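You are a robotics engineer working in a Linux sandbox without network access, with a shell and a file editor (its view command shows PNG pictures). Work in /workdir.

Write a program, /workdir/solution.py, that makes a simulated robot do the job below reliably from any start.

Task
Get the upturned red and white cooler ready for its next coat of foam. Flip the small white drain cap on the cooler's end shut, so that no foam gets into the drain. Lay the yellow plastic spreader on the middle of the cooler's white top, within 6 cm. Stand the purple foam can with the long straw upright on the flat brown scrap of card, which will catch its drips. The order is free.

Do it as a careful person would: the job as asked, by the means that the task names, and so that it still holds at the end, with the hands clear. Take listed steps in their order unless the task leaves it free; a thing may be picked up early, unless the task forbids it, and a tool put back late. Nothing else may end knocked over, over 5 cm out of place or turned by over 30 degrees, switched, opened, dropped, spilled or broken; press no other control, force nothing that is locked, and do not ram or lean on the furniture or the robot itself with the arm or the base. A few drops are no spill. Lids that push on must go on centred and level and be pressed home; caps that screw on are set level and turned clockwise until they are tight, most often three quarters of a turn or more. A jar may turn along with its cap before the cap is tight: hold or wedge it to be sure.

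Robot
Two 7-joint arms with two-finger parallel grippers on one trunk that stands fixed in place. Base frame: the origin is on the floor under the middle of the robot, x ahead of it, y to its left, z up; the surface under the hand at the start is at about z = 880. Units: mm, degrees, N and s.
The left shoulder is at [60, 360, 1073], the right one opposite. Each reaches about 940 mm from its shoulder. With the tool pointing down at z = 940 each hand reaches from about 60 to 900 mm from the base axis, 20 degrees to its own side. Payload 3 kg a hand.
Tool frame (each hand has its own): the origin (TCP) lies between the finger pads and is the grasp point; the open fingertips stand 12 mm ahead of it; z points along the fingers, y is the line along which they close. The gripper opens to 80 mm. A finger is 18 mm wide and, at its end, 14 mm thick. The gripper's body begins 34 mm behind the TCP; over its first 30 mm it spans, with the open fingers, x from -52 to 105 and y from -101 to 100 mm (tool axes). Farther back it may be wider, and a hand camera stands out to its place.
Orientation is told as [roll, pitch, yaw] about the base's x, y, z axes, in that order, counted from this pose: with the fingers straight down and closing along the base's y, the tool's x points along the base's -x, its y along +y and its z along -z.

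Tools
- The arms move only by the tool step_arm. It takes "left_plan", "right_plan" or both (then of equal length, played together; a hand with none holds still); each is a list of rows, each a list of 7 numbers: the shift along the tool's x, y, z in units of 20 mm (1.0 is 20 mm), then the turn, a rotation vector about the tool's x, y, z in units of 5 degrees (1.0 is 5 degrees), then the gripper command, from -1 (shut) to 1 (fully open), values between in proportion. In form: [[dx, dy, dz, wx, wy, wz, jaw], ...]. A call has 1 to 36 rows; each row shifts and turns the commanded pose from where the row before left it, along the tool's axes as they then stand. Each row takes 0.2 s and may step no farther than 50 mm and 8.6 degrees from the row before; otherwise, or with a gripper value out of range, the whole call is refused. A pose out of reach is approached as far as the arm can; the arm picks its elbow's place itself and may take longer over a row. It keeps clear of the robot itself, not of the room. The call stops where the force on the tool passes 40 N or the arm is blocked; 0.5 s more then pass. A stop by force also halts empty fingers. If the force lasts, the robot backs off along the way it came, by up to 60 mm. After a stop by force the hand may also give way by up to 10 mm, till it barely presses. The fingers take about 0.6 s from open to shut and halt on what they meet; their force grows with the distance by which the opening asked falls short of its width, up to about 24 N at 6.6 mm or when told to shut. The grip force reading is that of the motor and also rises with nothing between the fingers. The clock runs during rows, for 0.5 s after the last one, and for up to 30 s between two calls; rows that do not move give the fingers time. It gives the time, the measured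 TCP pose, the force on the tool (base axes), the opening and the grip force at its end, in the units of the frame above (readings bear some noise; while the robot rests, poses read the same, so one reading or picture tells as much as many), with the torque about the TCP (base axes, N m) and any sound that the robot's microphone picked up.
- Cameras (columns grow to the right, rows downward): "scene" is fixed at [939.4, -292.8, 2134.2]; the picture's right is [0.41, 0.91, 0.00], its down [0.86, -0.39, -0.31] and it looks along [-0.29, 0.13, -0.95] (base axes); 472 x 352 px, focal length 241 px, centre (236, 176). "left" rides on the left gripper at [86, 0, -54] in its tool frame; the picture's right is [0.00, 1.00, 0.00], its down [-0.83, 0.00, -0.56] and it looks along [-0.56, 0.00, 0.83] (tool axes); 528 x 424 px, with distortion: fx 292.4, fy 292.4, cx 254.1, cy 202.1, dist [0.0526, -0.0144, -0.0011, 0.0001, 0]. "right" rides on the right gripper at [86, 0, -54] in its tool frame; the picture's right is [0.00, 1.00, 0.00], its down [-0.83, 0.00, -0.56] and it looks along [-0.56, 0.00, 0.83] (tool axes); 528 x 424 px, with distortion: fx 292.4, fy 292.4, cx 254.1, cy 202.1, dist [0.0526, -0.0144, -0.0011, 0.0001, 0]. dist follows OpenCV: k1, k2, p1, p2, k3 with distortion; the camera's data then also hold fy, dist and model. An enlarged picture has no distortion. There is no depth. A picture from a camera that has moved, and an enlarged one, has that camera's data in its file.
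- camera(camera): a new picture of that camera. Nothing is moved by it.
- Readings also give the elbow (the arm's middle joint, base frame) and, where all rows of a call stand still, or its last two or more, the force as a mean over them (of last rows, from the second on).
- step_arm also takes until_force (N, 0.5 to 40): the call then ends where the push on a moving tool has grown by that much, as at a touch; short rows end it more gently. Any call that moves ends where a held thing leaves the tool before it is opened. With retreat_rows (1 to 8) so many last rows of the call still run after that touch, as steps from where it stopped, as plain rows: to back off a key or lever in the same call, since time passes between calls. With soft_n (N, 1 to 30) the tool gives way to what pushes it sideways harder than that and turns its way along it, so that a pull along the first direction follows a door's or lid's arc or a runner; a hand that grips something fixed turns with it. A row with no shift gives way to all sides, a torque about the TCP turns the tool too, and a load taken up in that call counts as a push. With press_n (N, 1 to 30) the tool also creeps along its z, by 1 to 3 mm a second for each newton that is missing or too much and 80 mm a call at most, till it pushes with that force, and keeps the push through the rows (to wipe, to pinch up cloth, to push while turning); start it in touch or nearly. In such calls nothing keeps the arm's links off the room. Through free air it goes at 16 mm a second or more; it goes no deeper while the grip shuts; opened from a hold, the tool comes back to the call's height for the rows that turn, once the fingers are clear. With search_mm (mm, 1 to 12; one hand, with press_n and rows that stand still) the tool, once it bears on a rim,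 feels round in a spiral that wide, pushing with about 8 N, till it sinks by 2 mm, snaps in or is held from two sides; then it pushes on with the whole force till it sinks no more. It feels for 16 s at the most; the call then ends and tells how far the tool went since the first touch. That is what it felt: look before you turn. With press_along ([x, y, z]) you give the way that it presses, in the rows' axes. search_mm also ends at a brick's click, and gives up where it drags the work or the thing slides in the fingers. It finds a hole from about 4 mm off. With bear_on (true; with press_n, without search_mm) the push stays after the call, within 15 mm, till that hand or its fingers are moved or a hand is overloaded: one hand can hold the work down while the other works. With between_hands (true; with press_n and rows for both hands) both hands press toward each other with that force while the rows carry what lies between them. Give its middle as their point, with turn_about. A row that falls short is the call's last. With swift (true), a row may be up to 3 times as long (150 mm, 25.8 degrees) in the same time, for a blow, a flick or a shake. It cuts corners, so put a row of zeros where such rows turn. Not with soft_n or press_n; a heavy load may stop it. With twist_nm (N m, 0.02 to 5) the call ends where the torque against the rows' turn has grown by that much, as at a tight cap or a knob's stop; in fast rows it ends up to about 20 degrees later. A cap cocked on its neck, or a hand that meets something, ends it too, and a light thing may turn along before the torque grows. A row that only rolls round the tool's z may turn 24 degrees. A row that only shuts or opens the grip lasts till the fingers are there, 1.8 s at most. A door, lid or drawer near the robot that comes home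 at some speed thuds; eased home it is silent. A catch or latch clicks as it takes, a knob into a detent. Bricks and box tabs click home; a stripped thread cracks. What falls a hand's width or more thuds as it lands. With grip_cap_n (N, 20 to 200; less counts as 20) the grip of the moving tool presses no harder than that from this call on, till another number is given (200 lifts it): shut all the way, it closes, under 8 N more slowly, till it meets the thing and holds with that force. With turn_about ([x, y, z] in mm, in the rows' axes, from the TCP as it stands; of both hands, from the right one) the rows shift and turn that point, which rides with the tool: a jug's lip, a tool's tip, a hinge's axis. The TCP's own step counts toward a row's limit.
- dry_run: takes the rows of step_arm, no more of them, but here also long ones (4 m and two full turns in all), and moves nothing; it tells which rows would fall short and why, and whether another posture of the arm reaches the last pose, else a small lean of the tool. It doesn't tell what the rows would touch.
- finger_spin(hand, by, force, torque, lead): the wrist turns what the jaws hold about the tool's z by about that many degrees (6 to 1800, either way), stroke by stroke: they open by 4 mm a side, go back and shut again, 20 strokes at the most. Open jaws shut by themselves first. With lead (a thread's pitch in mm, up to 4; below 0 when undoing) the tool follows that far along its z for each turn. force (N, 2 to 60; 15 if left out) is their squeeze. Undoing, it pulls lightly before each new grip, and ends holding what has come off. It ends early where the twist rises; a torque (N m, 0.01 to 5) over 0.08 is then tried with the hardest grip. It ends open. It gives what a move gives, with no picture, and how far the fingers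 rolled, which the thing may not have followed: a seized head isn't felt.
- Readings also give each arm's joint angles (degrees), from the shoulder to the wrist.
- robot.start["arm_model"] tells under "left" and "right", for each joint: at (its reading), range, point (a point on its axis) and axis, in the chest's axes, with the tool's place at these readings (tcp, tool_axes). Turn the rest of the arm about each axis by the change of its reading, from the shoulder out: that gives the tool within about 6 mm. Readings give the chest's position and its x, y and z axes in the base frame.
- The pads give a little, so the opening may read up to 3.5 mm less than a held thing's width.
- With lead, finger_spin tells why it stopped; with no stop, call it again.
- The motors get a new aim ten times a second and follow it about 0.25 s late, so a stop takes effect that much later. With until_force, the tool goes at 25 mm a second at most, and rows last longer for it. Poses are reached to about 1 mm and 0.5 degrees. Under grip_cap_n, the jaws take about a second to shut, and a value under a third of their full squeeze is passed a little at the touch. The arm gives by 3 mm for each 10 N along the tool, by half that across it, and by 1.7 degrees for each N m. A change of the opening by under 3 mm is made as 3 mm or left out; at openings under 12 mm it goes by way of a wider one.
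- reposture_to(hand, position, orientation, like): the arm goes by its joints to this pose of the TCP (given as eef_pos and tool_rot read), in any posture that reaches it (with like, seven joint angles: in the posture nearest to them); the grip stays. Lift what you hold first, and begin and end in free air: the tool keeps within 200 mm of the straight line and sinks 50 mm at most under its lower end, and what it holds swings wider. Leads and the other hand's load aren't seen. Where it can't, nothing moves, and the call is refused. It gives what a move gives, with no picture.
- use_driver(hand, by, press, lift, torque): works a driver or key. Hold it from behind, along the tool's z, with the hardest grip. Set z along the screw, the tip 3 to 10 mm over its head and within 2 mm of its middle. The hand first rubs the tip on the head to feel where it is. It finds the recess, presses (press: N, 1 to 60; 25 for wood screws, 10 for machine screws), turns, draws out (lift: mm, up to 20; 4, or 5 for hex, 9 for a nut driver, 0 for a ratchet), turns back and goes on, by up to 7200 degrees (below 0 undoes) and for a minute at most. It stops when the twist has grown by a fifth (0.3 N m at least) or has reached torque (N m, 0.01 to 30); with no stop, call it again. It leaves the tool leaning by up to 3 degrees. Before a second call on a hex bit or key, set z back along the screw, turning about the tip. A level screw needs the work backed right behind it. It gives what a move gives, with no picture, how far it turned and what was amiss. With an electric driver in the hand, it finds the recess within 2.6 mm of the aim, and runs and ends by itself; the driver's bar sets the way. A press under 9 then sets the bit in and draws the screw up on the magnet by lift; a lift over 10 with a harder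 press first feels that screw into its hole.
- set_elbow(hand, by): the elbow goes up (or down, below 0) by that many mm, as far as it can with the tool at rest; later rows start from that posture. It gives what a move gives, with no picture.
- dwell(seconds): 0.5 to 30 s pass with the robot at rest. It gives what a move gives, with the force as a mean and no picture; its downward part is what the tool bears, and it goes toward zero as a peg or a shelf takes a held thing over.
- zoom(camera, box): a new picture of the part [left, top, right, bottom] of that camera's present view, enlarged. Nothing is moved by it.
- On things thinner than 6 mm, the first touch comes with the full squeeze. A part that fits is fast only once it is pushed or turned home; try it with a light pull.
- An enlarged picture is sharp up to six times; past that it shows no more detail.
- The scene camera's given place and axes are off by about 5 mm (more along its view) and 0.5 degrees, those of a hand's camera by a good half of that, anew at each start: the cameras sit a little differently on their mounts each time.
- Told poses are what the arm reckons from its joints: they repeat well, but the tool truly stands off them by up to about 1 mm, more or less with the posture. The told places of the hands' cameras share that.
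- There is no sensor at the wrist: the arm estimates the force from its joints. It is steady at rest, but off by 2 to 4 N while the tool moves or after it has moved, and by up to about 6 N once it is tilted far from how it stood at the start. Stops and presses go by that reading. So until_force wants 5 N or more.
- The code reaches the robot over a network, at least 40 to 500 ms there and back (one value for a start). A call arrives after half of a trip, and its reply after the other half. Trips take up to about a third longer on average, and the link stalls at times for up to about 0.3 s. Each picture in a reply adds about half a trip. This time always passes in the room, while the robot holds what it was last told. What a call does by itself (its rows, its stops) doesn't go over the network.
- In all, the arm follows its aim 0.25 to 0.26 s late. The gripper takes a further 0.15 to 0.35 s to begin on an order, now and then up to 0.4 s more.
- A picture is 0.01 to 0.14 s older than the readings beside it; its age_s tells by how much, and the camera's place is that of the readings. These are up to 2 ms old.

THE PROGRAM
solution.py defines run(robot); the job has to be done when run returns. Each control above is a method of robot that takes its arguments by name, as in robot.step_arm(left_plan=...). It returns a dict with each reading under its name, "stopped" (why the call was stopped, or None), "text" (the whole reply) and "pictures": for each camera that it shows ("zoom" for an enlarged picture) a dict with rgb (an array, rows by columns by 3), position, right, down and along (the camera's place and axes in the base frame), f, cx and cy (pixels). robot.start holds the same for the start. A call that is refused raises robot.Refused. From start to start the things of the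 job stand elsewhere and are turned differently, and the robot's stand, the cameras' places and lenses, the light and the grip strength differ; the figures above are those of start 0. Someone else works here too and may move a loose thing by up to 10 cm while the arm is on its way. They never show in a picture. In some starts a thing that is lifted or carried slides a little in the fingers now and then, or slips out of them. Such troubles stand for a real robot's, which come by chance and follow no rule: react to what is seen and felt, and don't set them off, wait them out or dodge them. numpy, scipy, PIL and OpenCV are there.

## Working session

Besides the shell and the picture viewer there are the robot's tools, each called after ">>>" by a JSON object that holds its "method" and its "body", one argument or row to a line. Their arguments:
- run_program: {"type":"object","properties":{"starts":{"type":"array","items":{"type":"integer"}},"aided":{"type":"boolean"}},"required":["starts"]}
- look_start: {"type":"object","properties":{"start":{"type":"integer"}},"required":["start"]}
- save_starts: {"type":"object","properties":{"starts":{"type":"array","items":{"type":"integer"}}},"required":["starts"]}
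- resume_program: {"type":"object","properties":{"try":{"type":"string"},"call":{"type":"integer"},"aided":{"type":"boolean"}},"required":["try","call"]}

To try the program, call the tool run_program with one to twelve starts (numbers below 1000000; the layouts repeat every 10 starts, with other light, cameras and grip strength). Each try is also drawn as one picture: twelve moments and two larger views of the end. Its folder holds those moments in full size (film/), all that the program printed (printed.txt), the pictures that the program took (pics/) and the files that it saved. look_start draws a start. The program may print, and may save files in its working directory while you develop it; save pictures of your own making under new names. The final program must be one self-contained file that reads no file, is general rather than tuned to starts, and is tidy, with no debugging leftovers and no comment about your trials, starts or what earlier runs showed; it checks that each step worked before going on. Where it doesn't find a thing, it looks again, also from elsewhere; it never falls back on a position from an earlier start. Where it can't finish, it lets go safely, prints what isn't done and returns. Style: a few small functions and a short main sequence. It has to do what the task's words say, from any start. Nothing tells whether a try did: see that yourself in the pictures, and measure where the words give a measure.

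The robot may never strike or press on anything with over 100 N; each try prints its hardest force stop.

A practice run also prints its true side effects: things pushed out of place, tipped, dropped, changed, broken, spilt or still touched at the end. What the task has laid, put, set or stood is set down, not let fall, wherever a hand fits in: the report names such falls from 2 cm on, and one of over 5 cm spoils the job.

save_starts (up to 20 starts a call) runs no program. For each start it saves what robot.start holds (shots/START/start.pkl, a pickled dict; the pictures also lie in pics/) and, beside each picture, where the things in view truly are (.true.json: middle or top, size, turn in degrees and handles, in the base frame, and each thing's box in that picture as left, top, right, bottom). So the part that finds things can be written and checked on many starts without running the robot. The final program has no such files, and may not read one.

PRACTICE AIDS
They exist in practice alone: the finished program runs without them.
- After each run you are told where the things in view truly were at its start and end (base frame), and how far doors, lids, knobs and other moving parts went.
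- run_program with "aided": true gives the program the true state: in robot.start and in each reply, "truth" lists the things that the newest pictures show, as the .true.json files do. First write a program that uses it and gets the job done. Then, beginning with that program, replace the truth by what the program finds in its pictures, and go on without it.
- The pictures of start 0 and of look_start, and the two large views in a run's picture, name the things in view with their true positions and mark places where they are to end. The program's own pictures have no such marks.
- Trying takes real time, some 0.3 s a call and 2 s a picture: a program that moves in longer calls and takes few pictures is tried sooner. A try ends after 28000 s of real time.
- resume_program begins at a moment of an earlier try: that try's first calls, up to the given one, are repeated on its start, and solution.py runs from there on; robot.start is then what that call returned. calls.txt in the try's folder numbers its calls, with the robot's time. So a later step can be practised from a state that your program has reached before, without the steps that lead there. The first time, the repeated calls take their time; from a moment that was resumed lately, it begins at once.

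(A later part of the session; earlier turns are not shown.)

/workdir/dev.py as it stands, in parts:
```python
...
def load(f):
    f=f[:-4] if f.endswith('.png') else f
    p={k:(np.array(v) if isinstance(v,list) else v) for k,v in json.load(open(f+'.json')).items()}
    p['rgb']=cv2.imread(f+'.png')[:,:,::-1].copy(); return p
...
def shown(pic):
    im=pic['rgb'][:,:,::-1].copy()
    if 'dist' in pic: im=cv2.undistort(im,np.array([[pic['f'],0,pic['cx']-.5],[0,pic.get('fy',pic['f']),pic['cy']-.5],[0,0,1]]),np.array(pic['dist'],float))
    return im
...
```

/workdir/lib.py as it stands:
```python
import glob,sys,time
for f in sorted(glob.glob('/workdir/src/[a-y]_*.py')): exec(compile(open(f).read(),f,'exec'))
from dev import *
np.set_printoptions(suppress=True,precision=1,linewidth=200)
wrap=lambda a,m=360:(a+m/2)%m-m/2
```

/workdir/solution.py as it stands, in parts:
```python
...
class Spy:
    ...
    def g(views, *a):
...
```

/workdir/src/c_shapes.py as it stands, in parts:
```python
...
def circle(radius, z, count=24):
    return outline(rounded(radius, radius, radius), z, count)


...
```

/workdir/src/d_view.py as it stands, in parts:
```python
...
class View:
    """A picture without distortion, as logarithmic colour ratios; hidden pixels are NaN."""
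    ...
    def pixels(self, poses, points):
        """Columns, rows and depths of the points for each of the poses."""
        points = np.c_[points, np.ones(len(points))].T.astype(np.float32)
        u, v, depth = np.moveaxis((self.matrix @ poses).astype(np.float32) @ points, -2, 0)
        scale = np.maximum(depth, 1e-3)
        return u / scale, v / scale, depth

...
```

>>> {"method": "run_program", "body": {
  "starts": [100,101,102,103,104,105,106,107,108,109],
  "aided": true
}}

```text
start 100: the program ran to its end; ended at 178 s after 103 calls; force stops 1, the hardest at 40 N; side effects: none; picture: runs/009_start100/film.png
truly, at the start (base frame, mm): drain cap middle [562.0, 84.0, 1132.0], turned to 132.0 degrees (shut 0.0, open 140.0); plastic spreader middle [521.0, -327.0, 884.0], turned 120.0 degrees; steel-belted cooler middle [819.0, -115.0, 1052.0], turned 106.0 degrees; expanding foam can middle [629.0, 290.0, 987.0], turned 8.0 degrees; scrap card middle [530.0, 237.0, 881.0], turned -81.0 degrees; straw tip middle [539.0, 278.0, 1218.0], slid to 0.0 (shut 0.0, open 8.0); foam trigger middle [611.0, 288.0, 1133.0], slid to -0.0 (shut 0.0, open 4.0)
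truly, at the end (base frame, mm): drain cap middle [577.0, 65.0, 1130.0], turned to -0.0 degrees (shut 0.0, open 140.0); plastic spreader middle [820.0, -117.0, 1198.0], turned -156.0 degrees; steel-belted cooler middle [820.0, -114.0, 1052.0], turned 106.0 degrees; expanding foam can middle [530.0, 235.0, 989.0], turned 54.0 degrees; scrap card middle [530.0, 237.0, 881.0], turned -81.0 degrees; straw tip middle [477.0, 161.0, 1221.0], slid to 0.1 (shut 0.0, open 8.0); foam trigger middle [519.0, 220.0, 1135.0], slid to -0.0 (shut 0.0, open 4.0); lid middle [540.0, 670.0, 953.0], turned 90.0 degrees
truly, parts that move: drain cap turns from 0 (shut) to 140 (open) degrees: 132 at the start, -0 to 132 on the way, -0 at the end; straw tip slides from 0 (shut) to 8 (open) mm: 0 at the start, 0 to 0.1 on the way, 0.1 at the end; foam trigger slides from 0 (shut) to 4 (open) mm: -0 at the start, -0 to -0 on the way, -0 at the end; cleaner spray bottle trigger turns from 0 (shut) to 20 (open) degrees: -0 at the start, -0 to -0 on the way, -0 at the end; drain end carrying handle turns from 0 (shut) to 168 (open) degrees: -0 at the start, -0 to -0 on the way, -0 at the end; cooler lid turns from 0 (shut) to 100 (open) degrees: -0 at the start, -0 to -0 on the way, -0 at the end
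stand_can: the right arm didn't get there (stopped in row 10 (right hand): the held thing left the tool; the commanded pose is now the measured one)
All done.

start 101: the program ran to its end; ended at 145 s after 79 calls; force stops 0; side effects: none; picture: runs/009_start101/film.png
truly, at the start (base frame, mm): drain cap middle [462.0, 84.0, 1132.0], turned to 132.0 degrees (shut 0.0, open 140.0); plastic spreader middle [431.0, -86.0, 884.0], turned 96.0 degrees; steel-belted cooler middle [719.0, -115.0, 1052.0], turned 106.0 degrees; expanding foam can middle [415.0, 300.0, 987.0], turned -91.0 degrees; scrap card middle [516.0, 319.0, 881.0], turned 89.0 degrees; straw tip middle [417.0, 390.0, 1218.0], slid to 0.0 (shut 0.0, open 8.0); foam trigger middle [415.0, 318.0, 1133.0], slid to -0.0 (shut 0.0, open 4.0)
truly, at the end (base frame, mm): drain cap middle [476.0, 64.0, 1130.0], turned to -0.0 degrees (shut 0.0, open 140.0); plastic spreader middle [704.0, -120.0, 1198.0], turned 49.0 degrees; steel-belted cooler middle [719.0, -114.0, 1052.0], turned 106.0 degrees; expanding foam can middle [514.0, 318.0, 989.0], turned -86.0 degrees; scrap card middle [516.0, 319.0, 881.0], turned 89.0 degrees; foam trigger middle [512.0, 336.0, 1135.0], slid to -0.0 (shut 0.0, open 4.0); straw tip middle [507.0, 408.0, 1221.0], slid to 0.0 (shut 0.0, open 8.0)
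truly, parts that move: drain cap turns from 0 (shut) to 140 (open) degrees: 132 at the start, -0 to 132 on the way, -0 at the end; straw tip slides from 0 (shut) to 8 (open) mm: 0 at the start, 0 to 0 on the way, 0 at the end; foam trigger slides from 0 (shut) to 4 (open) mm: -0 at the start, -0 to -0 on the way, -0 at the end; cleaner spray bottle trigger turns from 0 (shut) to 20 (open) degrees: -0 at the start, -0 to -0 on the way, -0 at the end; drain end carrying handle turns from 0 (shut) to 168 (open) degrees: -0 at the start, -0 to -0 on the way, -0 at the end; cooler lid turns from 0 (shut) to 100 (open) degrees: -0 at the start, -0 to -0 on the way, -0 at the end
All done.

start 102: the program ran to its end; ended at 156 s after 92 calls; force stops 0; side effects: none; picture: runs/009_start102/film.png
truly, at the start (base frame, mm): drain cap middle [612.0, 34.0, 1132.0], turned to 132.0 degrees (shut 0.0, open 140.0); plastic spreader middle [610.0, -262.0, 884.0], turned 158.0 degrees; steel-belted cooler middle [869.0, -165.0, 1052.0], turned 106.0 degrees; expanding foam can middle [576.0, 295.0, 987.0], turned 160.0 degrees; scrap card middle [609.0, 161.0, 881.0], turned -81.0 degrees; straw tip middle [661.0, 264.0, 1218.0], slid to 0.0 (shut 0.0, open 8.0)
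truly, at the end (base frame, mm): drain cap middle [626.0, 14.0, 1130.0], turned to -0.0 degrees (shut 0.0, open 140.0); plastic spreader middle [868.0, -168.0, 1198.0], turned 180.0 degrees; steel-belted cooler middle [869.0, -164.0, 1052.0], turned 106.0 degrees; expanding foam can middle [610.0, 161.0, 989.0], turned 131.0 degrees; scrap card middle [609.0, 161.0, 881.0], turned -81.0 degrees; foam trigger middle [622.0, 147.0, 1135.0], slid to -0.0 (shut 0.0, open 4.0); straw tip middle [669.0, 92.0, 1221.0], slid to 0.0 (shut 0.0, open 8.0); lid middle [590.0, 620.0, 953.0], turned 90.0 degrees; cleaner spray bottle middle [600.0, 770.0, 992.0], turned 110.0 degrees
truly, parts that move: drain cap turns from 0 (shut) to 140 (open) degrees: 132 at the start, -0 to 132 on the way, -0 at the end; straw tip slides from 0 (shut) to 8 (open) mm: 0 at the start, 0 to 0 on the way, 0 at the end; foam trigger slides from 0 (shut) to 4 (open) mm: -0 at the start, -0 to -0 on the way, -0 at the end; drain end carrying handle turns from 0 (shut) to 168 (open) degrees: -0 at the start, -0 to -0 on the way, -0 at the end; cooler lid turns from 0 (shut) to 100 (open) degrees: -0 at the start, -0 to -0 on the way, -0 at the end; plain end carrying handle turns from 0 (shut) to 168 (open) degrees: -0 at the start, -0 to -0 on the way, -0 at the end; cleaner spray bottle trigger turns from 0 (shut) to 20 (open) degrees: -0 at the start, -0 to -0 on the way, -0 at the end
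lay_spreader: the way isn't free
All done.

start 103: the program ran to its end; ended at 155 s after 81 calls; force stops 0; side effects: none; picture: runs/009_start103/film.png
truly, at the start (base frame, mm): drain cap middle [512.0, 234.0, 1132.0], turned to 132.0 degrees (shut 0.0, open 140.0); plastic spreader middle [474.0, -145.0, 884.0], turned -46.0 degrees; steel-belted cooler middle [769.0, 35.0, 1052.0], turned 106.0 degrees; expanding foam can middle [451.0, 404.0, 987.0], turned 73.0 degrees; scrap card middle [491.0, 221.0, 881.0], turned -67.0 degrees; straw tip middle [425.0, 317.0, 1218.0], slid to 0.0 (shut 0.0, open 8.0); foam trigger middle [446.0, 387.0, 1133.0], slid to -0.0 (shut 0.0, open 4.0)
truly, at the end (base frame, mm): drain cap middle [526.0, 214.0, 1130.0], turned to -0.0 degrees (shut 0.0, open 140.0); plastic spreader middle [751.0, 32.0, 1198.0], turned 34.0 degrees; steel-belted cooler middle [769.0, 35.0, 1052.0], turned 106.0 degrees; expanding foam can middle [491.0, 222.0, 989.0], turned 43.0 degrees; scrap card middle [491.0, 221.0, 881.0], turned -67.0 degrees; straw tip middle [424.0, 161.0, 1221.0], slid to 0.0 (shut 0.0, open 8.0); foam trigger middle [477.0, 210.0, 1135.0], slid to -0.0 (shut 0.0, open 4.0)
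truly, parts that move: drain cap turns from 0 (shut) to 140 (open) degrees: 132 at the start, -0 to 132 on the way, -0 at the end; straw tip slides from 0 (shut) to 8 (open) mm: 0 at the start, 0 to 0 on the way, 0 at the end; foam trigger slides from 0 (shut) to 4 (open) mm: -0 at the start, -0 to -0 on the way, -0 at the end; drain end carrying handle turns from 0 (shut) to 168 (open) degrees: -0 at the start, -0 to -0 on the way, -0 at the end; cooler lid turns from 0 (shut) to 100 (open) degrees: -0 at the start, -0 to -0 on the way, -0 at the end
All done.

start 104: the program ran to its end; ended at 140 s after 77 calls; force stops 0; side effects: none; picture: runs/009_start104/film.png
truly, at the start (base frame, mm): drain cap middle [512.0, 34.0, 1132.0], turned to 132.0 degrees (shut 0.0, open 140.0); plastic spreader middle [481.0, -207.0, 884.0], turned -92.0 degrees; steel-belted cooler middle [769.0, -165.0, 1052.0], turned 106.0 degrees; expanding foam can middle [523.0, 316.0, 987.0], turned -34.0 degrees; scrap card middle [544.0, 155.0, 881.0], turned 172.0 degrees; straw tip middle [448.0, 366.0, 1218.0], slid to 0.0 (shut 0.0, open 8.0); foam trigger middle [508.0, 326.0, 1133.0], slid to -0.0 (shut 0.0, open 4.0)
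truly, at the end (base frame, mm): drain cap middle [526.0, 14.0, 1130.0], turned to -0.0 degrees (shut 0.0, open 140.0); plastic spreader middle [765.0, -164.0, 1198.0], turned -105.0 degrees; steel-belted cooler middle [769.0, -164.0, 1052.0], turned 106.0 degrees; expanding foam can middle [544.0, 155.0, 989.0], turned -69.0 degrees; scrap card middle [544.0, 155.0, 881.0], turned 172.0 degrees; foam trigger middle [538.0, 172.0, 1135.0], slid to -0.0 (shut 0.0, open 4.0); straw tip middle [513.0, 240.0, 1221.0], slid to 0.0 (shut 0.0, open 8.0); cleaner spray bottle trigger middle [510.0, 741.0, 1060.0], turned to -0.0 degrees (shut 0.0, open 20.0); lid middle [490.0, 620.0, 953.0], turned 90.0 degrees
truly, parts that move: drain cap turns from 0 (shut) to 140 (open) degrees: 132 at the start, -0 to 132 on the way, -0 at the end; straw tip slides from 0 (shut) to 8 (open) mm: 0 at the start, 0 to 0 on the way, 0 at the end; foam trigger slides from 0 (shut) to 4 (open) mm: -0 at the start, -0 to -0 on the way, -0 at the end; cleaner spray bottle trigger turns from 0 (shut) to 20 (open) degrees: -0 at the start, -0 to -0 on the way, -0 at the end; drain end carrying handle turns from 0 (shut) to 168 (open) degrees: -0 at the start, -0 to -0 on the way, -0 at the end; cooler lid turns from 0 (shut) to 100 (open) degrees: -0 at the start, -0 to -0 on the way, -0 at the end
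All done.

start 105: the program ran to its end; ended at 145 s after 76 calls; force stops 0; side effects: none; picture: runs/009_start105/film.png
truly, at the start (base frame, mm): drain cap middle [362.0, 85.0, 1132.0], turned to 132.0 degrees (shut 0.0, open 140.0); plastic spreader middle [342.0, -131.0, 884.0], turned -53.0 degrees; steel-belted cooler middle [619.0, -114.0, 1052.0], turned 106.0 degrees; expanding foam can middle [384.0, 352.0, 987.0], turned 157.0 degrees; scrap card middle [382.0, 233.0, 881.0], turned 150.0 degrees; straw tip middle [467.0, 317.0, 1218.0], slid to 0.0 (shut 0.0, open 8.0); foam trigger middle [401.0, 345.0, 1133.0], slid to -0.0 (shut 0.0, open 4.0)
truly, at the end (base frame, mm): drain cap middle [376.0, 64.0, 1130.0], turned to -0.0 degrees (shut 0.0, open 140.0); plastic spreader middle [608.0, -116.0, 1198.0], turned 7.0 degrees; steel-belted cooler middle [619.0, -114.0, 1052.0], turned 106.0 degrees; expanding foam can middle [382.0, 234.0, 989.0], turned 126.0 degrees; scrap card middle [382.0, 233.0, 881.0], turned 150.0 degrees; foam trigger middle [392.0, 219.0, 1135.0], slid to -0.0 (shut 0.0, open 4.0); straw tip middle [435.0, 161.0, 1221.0], slid to 0.0 (shut 0.0, open 8.0); lid middle [340.0, 670.0, 953.0], turned 90.0 degrees
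truly, parts that move: drain cap turns from 0 (shut) to 140 (open) degrees: 132 at the start, -0 to 132 on the way, -0 at the end; straw tip slides from 0 (shut) to 8 (open) mm: 0 at the start, 0 to 0 on the way, 0 at the end; foam trigger slides from 0 (shut) to 4 (open) mm: -0 at the start, -0 to -0 on the way, -0 at the end; cleaner spray bottle trigger turns from 0 (shut) to 20 (open) degrees: -0 at the start, -0 to -0 on the way, -0 at the end; drain end carrying handle turns from 0 (shut) to 168 (open) degrees: -0 at the start, -0 to -0 on the way, -0 at the end; cooler lid turns from 0 (shut) to 100 (open) degrees: -0 at the start, -0 to -0 on the way, -0 at the end; cooler latch turns from 0 (shut) to 90 (open) degrees: -0 at the start, -0 to -0 on the way, -0 at the end
All done.

start 106: the program ran to its end; ended at 149 s after 76 calls; force stops 0; side effects: none; picture: runs/009_start106/film.png
truly, at the start (base frame, mm): drain cap middle [412.0, 134.0, 1132.0], turned to 132.0 degrees (shut 0.0, open 140.0); plastic spreader middle [378.0, -237.0, 884.0], turned -37.0 degrees; steel-belted cooler middle [669.0, -65.0, 1052.0], turned 106.0 degrees; expanding foam can middle [388.0, 377.0, 987.0], turned -113.0 degrees; scrap card middle [384.0, 217.0, 881.0], turned 110.0 degrees; straw tip middle [424.0, 460.0, 1218.0], slid to 0.0 (shut 0.0, open 8.0); foam trigger middle [395.0, 394.0, 1133.0], slid to -0.0 (shut 0.0, open 4.0)
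truly, at the end (base frame, mm): drain cap middle [426.0, 114.0, 1130.0], turned to -0.0 degrees (shut 0.0, open 140.0); plastic spreader middle [652.0, -70.0, 1198.0], turned 130.0 degrees; steel-belted cooler middle [669.0, -64.0, 1052.0], turned 106.0 degrees; expanding foam can middle [384.0, 216.0, 989.0], turned -114.0 degrees; scrap card middle [384.0, 217.0, 881.0], turned 110.0 degrees; foam trigger middle [391.0, 233.0, 1135.0], slid to -0.0 (shut 0.0, open 4.0); straw tip middle [421.0, 299.0, 1221.0], slid to 0.0 (shut 0.0, open 8.0); lid middle [390.0, 720.0, 953.0], turned 90.0 degrees
truly, parts that move: drain cap turns from 0 (shut) to 140 (open) degrees: 132 at the start, -0 to 132 on the way, -0 at the end; straw tip slides from 0 (shut) to 8 (open) mm: 0 at the start, 0 to 0 on the way, 0 at the end; foam trigger slides from 0 (shut) to 4 (open) mm: -0 at the start, -0 to -0 on the way, -0 at the end; drain end carrying handle turns from 0 (shut) to 168 (open) degrees: -0 at the start, -0 to -0 on the way, -0 at the end; cooler lid turns from 0 (shut) to 100 (open) degrees: -0 at the start, -0 to -0 on the way, -0 at the end; cleaner spray bottle trigger turns from 0 (shut) to 20 (open) degrees: -0 at the start, -0 to -0 on the way, -0 at the end
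All done.

start 107: the program ran to its end; ended at 134 s after 75 calls; force stops 0; side effects: none; picture: runs/009_start107/film.png
truly, at the start (base frame, mm): drain cap middle [462.0, 184.0, 1132.0], turned to 132.0 degrees (shut 0.0, open 140.0); plastic spreader middle [421.0, -152.0, 884.0], turned 68.0 degrees; steel-belted cooler middle [719.0, -15.0, 1052.0], turned 106.0 degrees; expanding foam can middle [447.0, 487.0, 987.0], turned 174.0 degrees; scrap card middle [413.0, 277.0, 881.0], turned -1.0 degrees; straw tip middle [537.0, 478.0, 1218.0], slid to 0.0 (shut 0.0, open 8.0); foam trigger middle [465.0, 485.0, 1133.0], slid to -0.0 (shut 0.0, open 4.0)
truly, at the end (base frame, mm): drain cap middle [476.0, 164.0, 1130.0], turned to -0.0 degrees (shut 0.0, open 140.0); plastic spreader middle [704.0, -18.0, 1198.0], turned -159.0 degrees; steel-belted cooler middle [719.0, -14.0, 1052.0], turned 106.0 degrees; expanding foam can middle [414.0, 277.0, 989.0], turned 164.0 degrees; scrap card middle [413.0, 277.0, 881.0], turned -1.0 degrees; foam trigger middle [432.0, 272.0, 1135.0], slid to -0.0 (shut 0.0, open 4.0); straw tip middle [501.0, 252.0, 1221.0], slid to 0.0 (shut 0.0, open 8.0)
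truly, parts that move: drain cap turns from 0 (shut) to 140 (open) degrees: 132 at the start, -0 to 132 on the way, -0 at the end; straw tip slides from 0 (shut) to 8 (open) mm: 0 at the start, 0 to 0 on the way, 0 at the end; foam trigger slides from 0 (shut) to 4 (open) mm: -0 at the start, -0 to -0 on the way, -0 at the end; drain end carrying handle turns from 0 (shut) to 168 (open) degrees: -0 at the start, -0 to -0 on the way, -0 at the end; cooler lid turns from 0 (shut) to 100 (open) degrees: -0 at the start, -0 to -0 on the way, -0 at the end; cleaner spray bottle trigger turns from 0 (shut) to 20 (open) degrees: -0 at the start, -0 to -0 on the way, -0 at the end
All done.

start 108: the program ran to its end; ended at 190 s after 91 calls; force stops 0; side effects: none; picture: runs/009_start108/film.png
truly, at the start (base frame, mm): drain cap middle [512.0, 35.0, 1132.0], turned to 132.0 degrees (shut 0.0, open 140.0); plastic spreader middle [484.0, -311.0, 884.0], turned 173.0 degrees; steel-belted cooler middle [769.0, -164.0, 1052.0], turned 106.0 degrees; expanding foam can middle [456.0, 194.0, 987.0], turned -174.0 degrees; scrap card middle [538.0, 295.0, 881.0], turned -175.0 degrees; straw tip middle [546.0, 203.0, 1218.0], slid to 0.0 (shut 0.0, open 8.0); foam trigger middle [474.0, 196.0, 1133.0], slid to -0.0 (shut 0.0, open 4.0)
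truly, at the end (base frame, mm): drain cap middle [526.0, 15.0, 1130.0], turned to -0.0 degrees (shut 0.0, open 140.0); plastic spreader middle [757.0, -170.0, 1198.0], turned 167.0 degrees; steel-belted cooler middle [769.0, -164.0, 1052.0], turned 106.0 degrees; expanding foam can middle [541.0, 295.0, 989.0], turned 175.0 degrees; scrap card middle [538.0, 295.0, 881.0], turned -175.0 degrees; foam trigger middle [559.0, 294.0, 1135.0], slid to -0.0 (shut 0.0, open 4.0); cleaner spray bottle trigger middle [510.0, 741.0, 1060.0], turned to -0.0 degrees (shut 0.0, open 20.0); straw tip middle [631.0, 287.0, 1221.0], slid to 0.0 (shut 0.0, open 8.0); lid middle [490.0, 620.0, 953.0], turned 90.0 degrees
truly, parts that move: drain cap turns from 0 (shut) to 140 (open) degrees: 132 at the start, -0 to 132 on the way, -0 at the end; straw tip slides from 0 (shut) to 8 (open) mm: 0 at the start, 0 to 0 on the way, 0 at the end; foam trigger slides from 0 (shut) to 4 (open) mm: -0 at the start, -0 to -0 on the way, -0 at the end; cleaner spray bottle trigger turns from 0 (shut) to 20 (open) degrees: -0 at the start, -0 to -0 on the way, -0 at the end; drain end carrying handle turns from 0 (shut) to 168 (open) degrees: -0 at the start, -0 to -0 on the way, -0 at the end; cooler lid turns from 0 (shut) to 100 (open) degrees: -0 at the start, -0 to -0 on the way, -0 at the end
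lay_spreader: the way isn't free
All done.

start 109: the program ran to its end; ended at 168 s after 77 calls; force stops 0; side effects: none; picture: runs/009_start109/film.png
truly, at the start (base frame, mm): drain cap middle [462.0, 184.0, 1132.0], turned to 132.0 degrees (shut 0.0, open 140.0); plastic spreader middle [409.0, -159.0, 884.0], turned -107.0 degrees; steel-belted cooler middle [719.0, -15.0, 1052.0], turned 106.0 degrees; expanding foam can middle [492.0, 463.0, 987.0], turned 145.0 degrees; scrap card middle [434.0, 318.0, 881.0], turned -40.0 degrees; straw tip middle [566.0, 411.0, 1218.0], slid to 0.0 (shut 0.0, open 8.0); foam trigger middle [507.0, 453.0, 1133.0], slid to -0.0 (shut 0.0, open 4.0)
truly, at the end (base frame, mm): drain cap middle [476.0, 164.0, 1130.0], turned to -0.0 degrees (shut 0.0, open 140.0); plastic spreader middle [716.0, -22.0, 1198.0], turned 13.0 degrees; steel-belted cooler middle [719.0, -14.0, 1052.0], turned 106.0 degrees; expanding foam can middle [433.0, 319.0, 989.0], turned 135.0 degrees; scrap card middle [434.0, 318.0, 881.0], turned -40.0 degrees; foam trigger middle [445.0, 306.0, 1135.0], slid to -0.0 (shut 0.0, open 4.0); straw tip middle [496.0, 254.0, 1221.0], slid to 0.0 (shut 0.0, open 8.0)
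truly, parts that move: drain cap turns from 0 (shut) to 140 (open) degrees: 132 at the start, -0 to 132 on the way, -0 at the end; straw tip slides from 0 (shut) to 8 (open) mm: 0 at the start, 0 to 0 on the way, 0 at the end; foam trigger slides from 0 (shut) to 4 (open) mm: -0 at the start, -0 to -0 on the way, -0 at the end; drain end carrying handle turns from 0 (shut) to 168 (open) degrees: -0 at the start, -0 to -0 on the way, -0 at the end; cooler lid turns from 0 (shut) to 100 (open) degrees: -0 at the start, -0 to -0 on the way, -0 at the end; cleaner spray bottle trigger turns from 0 (shut) to 20 (open) degrees: -0 at the start, -0 to -0 on the way, -0 at the end
All done.
```

```bash
cd /workdir; sed -n '/plan stand_can/,$p' runs/009_start100/log.txt | grep -v "find_straw" | cut -c1-200 | head -48; for s in 102 108; do echo == $s; grep -B12 -A3 TROUBLE runs/009_start$s/log.txt | cut -c1-170; done; grep -h "click" runs/009*/log.txt | cut -c1-140
```

```text
[ 57  109.2] plan stand_can right [[ 33.4 130.1 -28.8]] [  47.7    8.     3.8   97.9  -47.2   21.9 -126.1] room [9.5] 4.8s
[ 58  115.7] repo r [438.3, 211.5, 1255.7] F [2.6, -1.2, 4.4] w 80.0 dq 1 
[ 59  117.1] repo r [516.7, 215.4, 1290.1] F [1.2, -1.4, 4.3] w 80.0 dq 0 
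[ 61  117.1] find_can 2 [631.6 281.5] fit 0.20 err [ 2.6 -8.5] 0.5s
[ 62  121.0] step r [516.5, 215.6, 1030.5] F [2.2, -1.7, 6.8] w 80.0 rows 11 
[ 64  121.0] find_can 2 [628.4 289.5] fit 0.38 err [-0.6 -0.5] 0.5s
[ 65  123.3] step r [583.4, 258.7, 1029.8] F [1.1, -2.3, 6.7] w 80.0 rows 4 
[ 67  123.3] find_can 2 [630.1 291.1] fit 0.35 err [1.1 1.1] 0.8s
[ 68  125.9] step r [624.7, 287.5, 1029.8] F [1.2, -2.7, 6.7] w 80.0 rows 5 
[ 69  127.7] step r [625.0, 287.7, 1029.7] F [0.3, -2.0, 6.9] w 65.9 rows 4 
[ 70  130.1]    TRUTH expanding foam can [629.0, 290.0, 987.0] -> [619.0, 276.0, 987.0] 34.0 0 None
[ 70  130.1] step r [574.8, 261.8, 1055.8] F [2.1, -2.0, 4.9] w 0.0 rows 15 stopped in row 10 (right hand): the held thing left the tool; the comm
[ 70  130.1] TROUBLE the right arm didn't get there (stopped in row 10 (right hand): the held thing left the tool; the commanded pose is now the measured one)
[ 71  132.1] step r [574.9, 261.8, 1055.5] F [2.4, -2.2, 5.2] w 80.0 rows 4 
[ 72  134.5] step r [451.2, 219.2, 1055.7] F [2.3, -1.3, 6.6] w 80.0 rows 9 
[ 73  136.8] step r [451.9, 218.7, 1315.4] F [0.8, -1.9, 3.5] w 80.0 rows 8 
[ 73  136.8] plan Job.look_at right [[ 20.7  46.  480.1 115.4]] [  48.7   -6.2   -0.1  119.2 -112.3   -6.2 -114.2] room [30.] 2.3s
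[ 74  139.2] repo r [438.2, 210.7, 1297.1] F [2.0, -0.9, 5.8] w 80.0 dq 1 
[ 75  140.7] repo r [379.3, 156.4, 1207.1] F [2.3, -1.0, 4.4] w 80.0 dq 1 
[ 77  140.7] find_can 2 [621.5 275.4] fit 0.30 err [ 2.5 -0.6] 0.8s
[ 79  140.7] find_card 2 [528.4 235.5 -82.2] fit 0.46 err [-1.6 -1.5 -1.2] 1.9s
[ 79  140.7] plan stand_can right [[ -5.9 121.2  21.5]] [ 52.7  37.3  28.7  52.4 -76.3  84.1 -97.7] room [12.6] 5.7s
[ 80  147.3] repo r [461.8, 299.6, 1324.7] F [0.7, -2.0, 4.4] w 80.0 dq 1 
[ 81  149.2] repo r [492.8, 289.1, 1290.4] F [0.3, -0.8, 4.0] w 80.0 dq 2 
[ 83  149.2] find_can 2 [622.  268.1] fit 0.22 err [ 3.  -7.9] 0.2s
[ 84  153.0] step r [493.9, 288.8, 1029.6] F [-0.3, -1.6, 4.3] w 80.0 rows 11 
[ 86  153.0] find_can 2 [616.8 272.7] fit 0.37 err [-2.2 -3.3] 0.6s
[ 87  155.2] step r [564.2, 282.4, 1030.2] F [-0.3, -1.5, 4.7] w 80.0 rows 3 
[ 89  155.2] find_can 2 [622.9 275.4] fit 0.28 err [ 3.9 -0.6] 0.5s
[ 90  157.7] step r [613.5, 276.4, 1029.8] F [1.6, -1.0, 5.3] w 80.0 rows 5 
[ 91  159.5] step r [613.4, 276.6, 1029.9] F [1.7, -1.0, 5.3] w 65.6 rows 4 
[ 92  162.6]    TRUTH expanding foam can [619.0, 276.0, 987.0] -> [530.0, 236.0, 993.0] 54.0 1 None
[ 92  162.6] step r [525.8, 235.6, 1054.5] F [2.9, -1.1, 2.6] w 65.9 rows 12 
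[ 93  164.2]    TRUTH expanding foam can [530.0, 236.0, 993.0] -> [530.0, 236.0, 990.0] 54.0 0 None
[ 93  164.2] step r [525.7, 235.7, 1051.0] F [3.0, -1.1, 3.7] w 65.9 rows 16 stopped in row 5 (right hand): the force on the tool changed by as muc
[ 94  165.4] step r [525.7, 235.6, 1051.0] F [2.9, -1.1, 3.7] w 65.9 rows 14 stopped in row 3 (right hand): the force on the tool changed by as muc
[ 95  167.1] step r [525.7, 235.6, 1051.0] F [3.0, -1.3, 7.3] w 79.7 rows 4 
[ 96  169.5] step r [408.9, 203.3, 1050.2] F [1.7, -1.8, 6.3] w 79.7 rows 9 
[ 97  171.7] step r [407.6, 202.7, 1311.7] F [0.9, -0.7, 3.7] w 79.7 rows 8 
[ 97  171.7] plan Job.look_at right [[ 37.   46.4 476.3 -59.4]] [-14.9 -37.2  70.  109.9  -0.4  70.8 -30. ] room [30.] 1.2s
[ 98  174.7] repo r [355.7, 118.5, 1357.2] F [0.5, -1.7, 3.9] w 79.7 dq 1 
[ 99  176.4] repo r [309.6, 114.8, 1231.6] F [0.3, -1.0, 2.0] w 79.7 dq 2 
[101  176.4] find_can 2 [533.3 240.5] fit 0.28 err [3.3 5.5] 0.5s
[103  176.4] find_card 2 [732.5 174.4  22.2] fit 0.43 err [202.5 -62.6 -76.8] 0.9s
[103  176.4] real 172
== 102
[ 30   54.8] plan lay_spreader right [[  -7.8   -8.7   27.3   -0.2 -160.6   28. ]] [   0.9  -11.7   12.5  109.3  -15.    60.3 -139.5] room [15.2] 23.9s
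[ 31   67.5] repo r [636.9, -68.3, 1244.2] F [-0.2, 1.2, 0.9] w 79.7 dq 1 
[ 32   69.2] repo r [640.2, -122.0, 1248.0] F [-0.7, 0.8, 0.0] w 79.7 dq 3 
[ 33   71.0] repo r [638.1, -172.0, 1254.8] F [1.7, 3.8, 1.6] w 79.7 dq 6 
[ 34   72.8] repo r [631.7, -218.0, 1264.4] F [1.2, 2.3, 1.4] w 79.7 dq 1 
[ 35   74.6] repo r [620.0, -256.6, 1274.9] F [0.1, 1.2, 1.4] w 79.7 dq 2 
[ 36   74.6] find_spreader 1 [ 608.5 -258.8  157.8] fit 0.71 err [-1.5  3.2 -0.2] 0.5s
[ 37   77.8] step r [620.5, -258.5, 1043.9] F [1.8, 1.6, 2.0] w 79.7 rows 10 
[ 38   77.8] find_spreader 1 [ 610.5 -261.3  157.7] fit 0.96 err [ 0.5  0.7 -0.3] 0.4s
[ 39   79.8]    TRUTH plastic spreader [610.0, -262.0, 884.0] -> [619.0, -206.0, 884.0] 158.0 0 None
[ 39   79.8] step r [620.3, -256.1, 924.8] F [0.7, 1.2, 0.8] w 79.7 rows 5 
[ 40   79.8] find_spreader 1 [ 646.1 -215.1   -5.9] fit 0.15 err [  27.1   -9.1 -163.9] 0.1s
[ 40   79.8] TROUBLE the way isn't free
[ 41   81.4] step r [620.1, -256.4, 924.9] F [0.7, 1.2, 0.7] w 79.7 rows 4 
[ 42   84.0] step r [622.2, -258.1, 1270.0] F [2.3, 0.3, 1.0] w 79.7 rows 10 
[ 45   84.0] find_spreader 3 [ 653.7 -271.6  161.7] fit 0.20 err [ 34.7 -65.6   3.7] 1.4s
== 108
[ 24   63.4] find_drain [ 523.3   28.1 1131.8] 0.3 fit 0.50 err (array([-1.1,  0.3,  1.6]), np.float64(0.3))
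[ 27   63.4] find_spreader 3 [ 562.1 -276.8   -7.7] fit 0.04 err [ 78.1  34.2 179.3] 2.5s
[ 30   63.4] find_spreader 3 [ 464.8 -306.3 -184.1] fit 0.29 err [-19.2   4.7   2.9] 5.3s
[ 30   63.4] plan lay_spreader right [[ -5.1   4.2  13.8   0.4 -31.8  22.8]] [ 30.6 -13.6 -22.3 100.4  -1.3 105.5  16.3] room [22.9] 22.4s
[ 31   77.7] repo r [488.7, -315.8, 1273.8] F [-1.1, 2.0, -3.3] w 79.8 dq 1 
[ 32   77.7] find_spreader 1 [ 481.2 -310.7 -186.7] fit 0.73 err [-2.8  0.3  0.3] 0.5s
[ 33   81.9] step r [488.8, -316.6, 1043.9] F [-0.5, 0.3, -1.3] w 79.8 rows 10 
[ 34   81.9] find_spreader 1 [ 484.8 -309.3  174.6] fit 0.86 err [0.8 1.7 1.6] 0.4s
[ 35   84.7]    TRUTH plastic spreader [484.0, -311.0, 884.0] -> [494.0, -253.0, 884.0] 173.0 0 None
[ 35   84.7] step r [488.4, -316.2, 924.5] F [-0.8, -0.5, -2.9] w 79.8 rows 5 
[ 36   84.7]    TRUTH plastic spreader [494.0, -253.0, 884.0] -> [496.0, -242.0, 884.0] 173.0 0 None
[ 36   84.7] find_spreader 1 [ 495.9 -253.7  161.2] fit 0.17 err [ -0.1 -11.7 -11.8] 0.1s
[ 36   84.7] TROUBLE the way isn't free
[ 37   87.2] step r [488.4, -316.2, 924.5] F [-0.9, -0.3, -2.9] w 79.8 rows 4 
[ 38   90.1] step r [487.6, -316.9, 1269.4] F [-0.7, 1.5, -2.3] w 79.8 rows 10 
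[ 41   90.1] find_spreader 3 [ 559.9 -218.8    2. ] fit 0.04 err [  63.9   23.2 -171. ] 0.7s
[ 17   44.8] step r [548.6, 57.9, 1133.1] F [-11.7, -5.0, 8.0] w 0.0 rows 31  heard: click
[ 17   43.8] step r [448.2, 58.1, 1135.0] F [-13.9, -1.4, 6.0] w 0.0 rows 31  heard: click
[ 17   44.0] step r [597.8, 9.9, 1134.2] F [-7.5, 0.5, 4.9] w 0.0 rows 31  heard: click
[ 20   51.0] step r [499.8, 202.2, 1134.3] F [-4.5, 3.4, 1.6] w 0.0 rows 31  heard: click
[ 17   45.9] step r [498.1, 7.7, 1134.0] F [-5.4, -0.1, 3.2] w 0.0 rows 31  heard: click
[ 17   45.9] step r [347.9, 57.7, 1134.6] F [-7.3, 1.4, 4.6] w 0.0 rows 31  heard: click
[ 17   45.3] step r [398.1, 108.6, 1135.0] F [-12.6, -2.9, 4.4] w 0.0 rows 31  heard: click
[ 17   42.3] step r [448.3, 155.9, 1133.9] F [-6.2, 0.3, 3.2] w 0.0 rows 31  heard: click
[ 17   50.0] step r [498.2, 8.8, 1134.4] F [-14.6, -2.7, 1.1] w 0.0 rows 31  heard: click
[ 18   50.8] step r [448.5, 155.7, 1134.3] F [-9.9, -6.5, 4.4] w 0.0 rows 31  heard: click
```

```bash
cd /workdir; grep -n "stopped\|TROUBLE\|REFUSED" runs/009_start100/log.txt | cut -c1-220; sed -n '/plan lay_spreader/,/plan stand_can/p' runs/009_start100/log.txt | cut -c1-190 | head -30; for s in 0 1 2 3 4 5 6 7 8 9; do echo $s $(grep "TRUTH expanding" runs/009_start10$s/log.txt | sed 's/.*-> //' | tr '\n' ' ') "|" $(grep "TRUTH plastic" runs/009_start10$s/log.txt | sed 's/.*-> //;s/ None//;s/\.0//g' | tr '\n' ' '); done; grep -h "^repo\| repo " runs/009*/log.txt | awk '{print $NF}' | sort -n | tail -12 | tr '\n' ' '
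```

```text
51:[ 42   84.0] step r [547.5, -412.4, 895.3] F [-1.1, -0.6, 1.9] w 79.7 rows 20 stopped in row 16 (right hand): the force on the tool passed its limit
59:[ 46   98.7] step r [816.3, -116.3, 1212.4] F [0.6, -2.5, 4.0] w 24.0 rows 21 stopped in row 17 (right hand): the force on the tool changed by as mu
83:[ 70  130.1] step r [574.8, 261.8, 1055.8] F [2.1, -2.0, 4.9] w 0.0 rows 15 stopped in row 10 (right hand): the held thing left the tool; the comm
84:[ 70  130.1] TROUBLE the right arm didn't get there (stopped in row 10 (right hand): the held thing left the tool; the commanded pose is now the measured one)
110:[ 93  164.2] step r [525.7, 235.7, 1051.0] F [3.0, -1.1, 3.7] w 65.9 rows 16 stopped in row 5 (right hand): the force on the tool changed by as muc
111:[ 94  165.4] step r [525.7, 235.6, 1051.0] F [2.9, -1.1, 3.7] w 65.9 rows 14 stopped in row 3 (right hand): the force on the tool changed by as muc
[ 30   56.0] plan lay_spreader right [[  -8.4    9.1   25.3   -0.3 -156.    11.7]] [ -12.5  -25.6   19.2  118.1  -15.2   75.9 -111.9] room [17.2] 13.8s
[ 31   66.1] repo r [589.9, -32.8, 1243.1] F [0.2, -0.9, 2.5] w 79.7 dq 0 
[ 32   68.0] repo r [586.2, -130.9, 1250.1] F [0.2, 0.5, 0.7] w 79.7 dq 4 
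[ 33   70.0] repo r [563.2, -236.9, 1263.2] F [-1.2, 0.2, -0.1] w 79.7 dq 2 
[ 34   72.0] repo r [516.8, -338.3, 1274.7] F [-1.5, 0.9, 0.7] w 79.7 dq 2 
[ 35   72.0] find_spreader 1 [ 521.8 -325.6  119.4] fit 0.72 err [ 0.8  1.4 -0.6] 0.3s
[ 36   75.3] step r [517.7, -339.3, 1045.0] F [-1.4, -0.6, 1.5] w 79.7 rows 10 
[ 37   75.3] find_spreader 1 [ 521.2 -326.7  119.2] fit 0.92 err [ 0.2  0.3 -0.8] 0.5s
[ 38   77.5]    TRUTH plastic spreader [521.0, -327.0, 884.0] -> [541.0, -377.0, 884.0] 119.0 0 None
[ 38   77.5] step r [517.2, -339.5, 925.1] F [-0.8, -0.2, 2.0] w 79.7 rows 5 
[ 39   77.5]    TRUTH plastic spreader [541.0, -377.0, 884.0] -> [551.0, -401.0, 884.0] 119.0 0 None
[ 39   77.5] find_spreader 1 [ 550.1 -401.9  118.9] fit 0.60 err [-0.9 -0.9 -0.1] 0.3s
[ 40   79.6] step r [547.4, -413.3, 924.1] F [-0.6, 1.0, 1.3] w 79.7 rows 4 
[ 41   79.6] find_spreader 1 [ 550.8 -402.5  119. ] fit 0.76 err [-0.2 -1.5  0. ] 0.5s
[ 42   84.0] step r [547.5, -412.4, 895.3] F [-1.1, -0.6, 1.9] w 79.7 rows 20 stopped in row 16 (right hand): the force on the tool passed its limit
[ 43   86.2]    TRUTH plastic spreader [551.0, -401.0, 884.0] -> [548.0, -415.0, 884.0] 120.0 0 None
[ 43   86.2] step r [547.5, -412.2, 896.2] F [-0.8, -0.2, 3.9] w 24.3 rows 4 
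[ 44   89.7]    TRUTH plastic spreader [548.0, -415.0, 884.0] -> [549.0, -415.0, 1230.0] 119.0 2 None
[ 44   89.7] step r [547.6, -412.5, 1243.5] F [-1.6, -0.1, -0.7] w 24.0 rows 14 
[ 45   94.6]    TRUTH plastic spreader [549.0, -415.0, 1230.0] -> [820.0, -116.0, 1226.0] -156.0 2 None
[ 45   94.6] step r [816.7, -116.2, 1240.0] F [-0.6, -1.7, 2.0] w 24.0 rows 17 
[ 46   98.7]    TRUTH plastic spreader [820.0, -116.0, 1226.0] -> [819.0, -116.0, 1199.0] -156.0 1 None
[ 46   98.7] step r [816.3, -116.3, 1212.4] F [0.6, -2.5, 4.0] w 24.0 rows 21 stopped in row 17 (right hand): the force on the tool changed by as mu
[ 47  101.7] step r [817.1, -115.5, 1212.4] F [0.7, -2.1, 3.0] w 80.0 rows 4 
[ 48  102.9] step r [782.1, -131.6, 1293.1] F [1.0, -1.7, 1.2] w 80.0 rows 3 
[ 51  102.9] find_spreader 3 [ 818.9 -117.8 -156. ] fit 1.00 err [-1.1 -0.8 -0. ] 1.7s
[ 51  102.9] plan Job.look_at right [[ 11.5  44.4 491.6  98.9]] [  52.6   -7.3    3.7  126.3  -57.2    4.  -175.7] room [30.] 3.1s
[ 52  107.2] repo r [640.5, 92.5, 1279.3] F [1.1, -2.1, 4.1] w 80.0 dq 2 
[ 53  109.2] repo r [353.1, 192.8, 1214.4] F [1.9, -2.0, 5.5] w 80.0 dq 1 
[ 55  109.2] find_can 2 [631.2 281.6] fit 0.26 err [ 2.2 -8.4] 1.2s
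0 [619.0, 276.0, 987.0] 34.0 0 None [530.0, 236.0, 993.0] 54.0 1 None [530.0, 236.0, 990.0] 54.0 0 None | [541, -377, 884] 119 0 [551, -401, 884] 119 0 [548, -415, 884] 120 0 [549, -415, 1230] 119 2 [820, -116, 1226] -156 2 [819, -116, 1199] -156 1
1 [515.0, 318.0, 1011.0] -86.0 0 None [515.0, 319.0, 990.0] -86.0 0 None | [419, -87, 884] 91 0 [418, -87, 1233] 95 1 [704, -120, 1228] 49 1 [704, -120, 1199] 49 1
2 [609.0, 162.0, 1012.0] 131.0 1 None [610.0, 162.0, 990.0] 131.0 0 None | [619, -206, 884] 158 0 [624, -214, 884] 158 0 [624, -214, 1233] 158 0 [867, -168, 1228] 179 0 [868, -168, 1198] 180 0
3 [491.0, 222.0, 1012.0] 43.0 0 None [491.0, 222.0, 989.0] 43.0 0 None | [477, -143, 884] -48 0 [478, -143, 1233] -48 0 [751, 32, 1227] 34 1 [751, 32, 1198] 33 0
4 [545.0, 155.0, 1011.0] -69.0 0 None [545.0, 155.0, 989.0] -69.0 0 None | [471, -203, 884] -93 0 [471, -202, 1233] -93 1 [764, -163, 1227] -105 1 [764, -163, 1198] -105 0
5 [382.0, 233.0, 1012.0] 126.0 0 None [383.0, 233.0, 990.0] 126.0 0 None | [349, -181, 884] -53 0 [353, -210, 884] -53 0 [345, -217, 884] -48 0 [344, -218, 1234] -48 0 [608, -116, 1227] 7 0 [608, -116, 1198] 7 0
6 [383.0, 217.0, 1012.0] -114.0 1 None [383.0, 217.0, 990.0] -114.0 1 None | [379, -239, 1234] -37 0 [652, -70, 1227] 129 1 [652, -70, 1198] 129 0
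7 [414.0, 277.0, 1010.0] 164.0 0 None [414.0, 278.0, 989.0] 164.0 0 None | [416, -150, 884] 65 0 [417, -150, 1233] 65 0 [704, -18, 1228] -159 0 [703, -18, 1198] -159 0
8 [458.0, 192.0, 987.0] -174.0 1 None [540.0, 294.0, 1011.0] 175.0 1 None [541.0, 294.0, 990.0] 175.0 1 None | [494, -253, 884] 173 0 [496, -242, 884] 173 0 [496, -239, 884] 174 0 [496, -238, 1233] 175 0 [757, -170, 1226] 167 0 [758, -170, 1198] 167 0
9 [433.0, 317.0, 1011.0] 135.0 1 None [433.0, 318.0, 990.0] 135.0 1 None | [438, -189, 884] -103 0 [447, -198, 884] -101 0 [449, -199, 884] -102 0 [448, -199, 1233] -102 0 [716, -22, 1227] 13 1 [715, -22, 1198] 13 0
8 9 9 10 10 12 12 13 14 16 26 32 
```

```bash
cd /workdir
cat >> lib.py <<'EOF'
def entries(name,pat='runs/*/log.pkl'):
    for f in sorted(glob.glob(pat)):
        for e in pickle.load(open(f,'rb')):
            if e['name']==name: e['run']=f.split('/')[1]; yield e
def unpack(e,masks=True):
    out=[]
    for p,m,h in e['views']:
        p=dict(p); p['rgb']=cv2.imdecode(p['rgb'],1); v=View(p,m); v.pic=p
        if masks: v.hidden=cv2.imdecode(h,0)
        out.append(v)
    return out
def crop(v,P,half,size=200,im=None):
    """enlarged cut round world point P, half = mm"""
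    im=shown(v.pic) if im is None else im
    u,w,d=v.pixels(np.eye(4),[P]); r=max(8,half*v.focal/max(d[0],30))
    k=size/2/r; M=np.array([[k,0,size/2-k*u[0]],[0,k,size/2-k*w[0]]],float)
    return cv2.warpAffine(im,M,(size,size),flags=cv2.INTER_CUBIC),M
def mark(im,M,v,T,P,col=(0,255,0)):
    u,w,d=v.pixels(T,P)
    for a,b,c in zip(u,w,d):
        x,y=M@(a,b,1)
        if c>5 and abs(x)<3000 and abs(y)<3000: cv2.circle(im,(int(round(x)),int(round(y))),1,col,-1)
def sheet(ims,n,out):
    while len(ims)%n: ims.append(np.zeros_like(ims[0]))
    cv2.imwrite(out,np.vstack([np.hstack(ims[i:i+n]) for i in range(0,len(ims),n)]))
def label(im,t): cv2.putText(im,t,(2,12),0,0.42,(0,255,255),1); return im
EOF
cat > t16.py <<'EOF'
from lib import *
ims=[]
for e in entries('find_can','runs/009_start10[1258]/log.pkl'):
    t=e['truth']['expanding foam can']; V=unpack(e)
    for i,v in enumerate(V):
        if i==1 and e['n']>10: continue
        im,M=crop(v,(*t['centre'][:2],1020),190 if np.linalg.norm(v.eye[:2]-t['centre'][:2])>200 or v.eye[2]>1200 else 130,260)
        ims.append(label(im,f"{e['run'][-3:]} {e['n']} {'rl'[i]} {e['out'][1]:.2f}"))
print(len(ims)); sheet(ims,7,'view/g.png')
EOF
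python t16.py
```

```text
28
```

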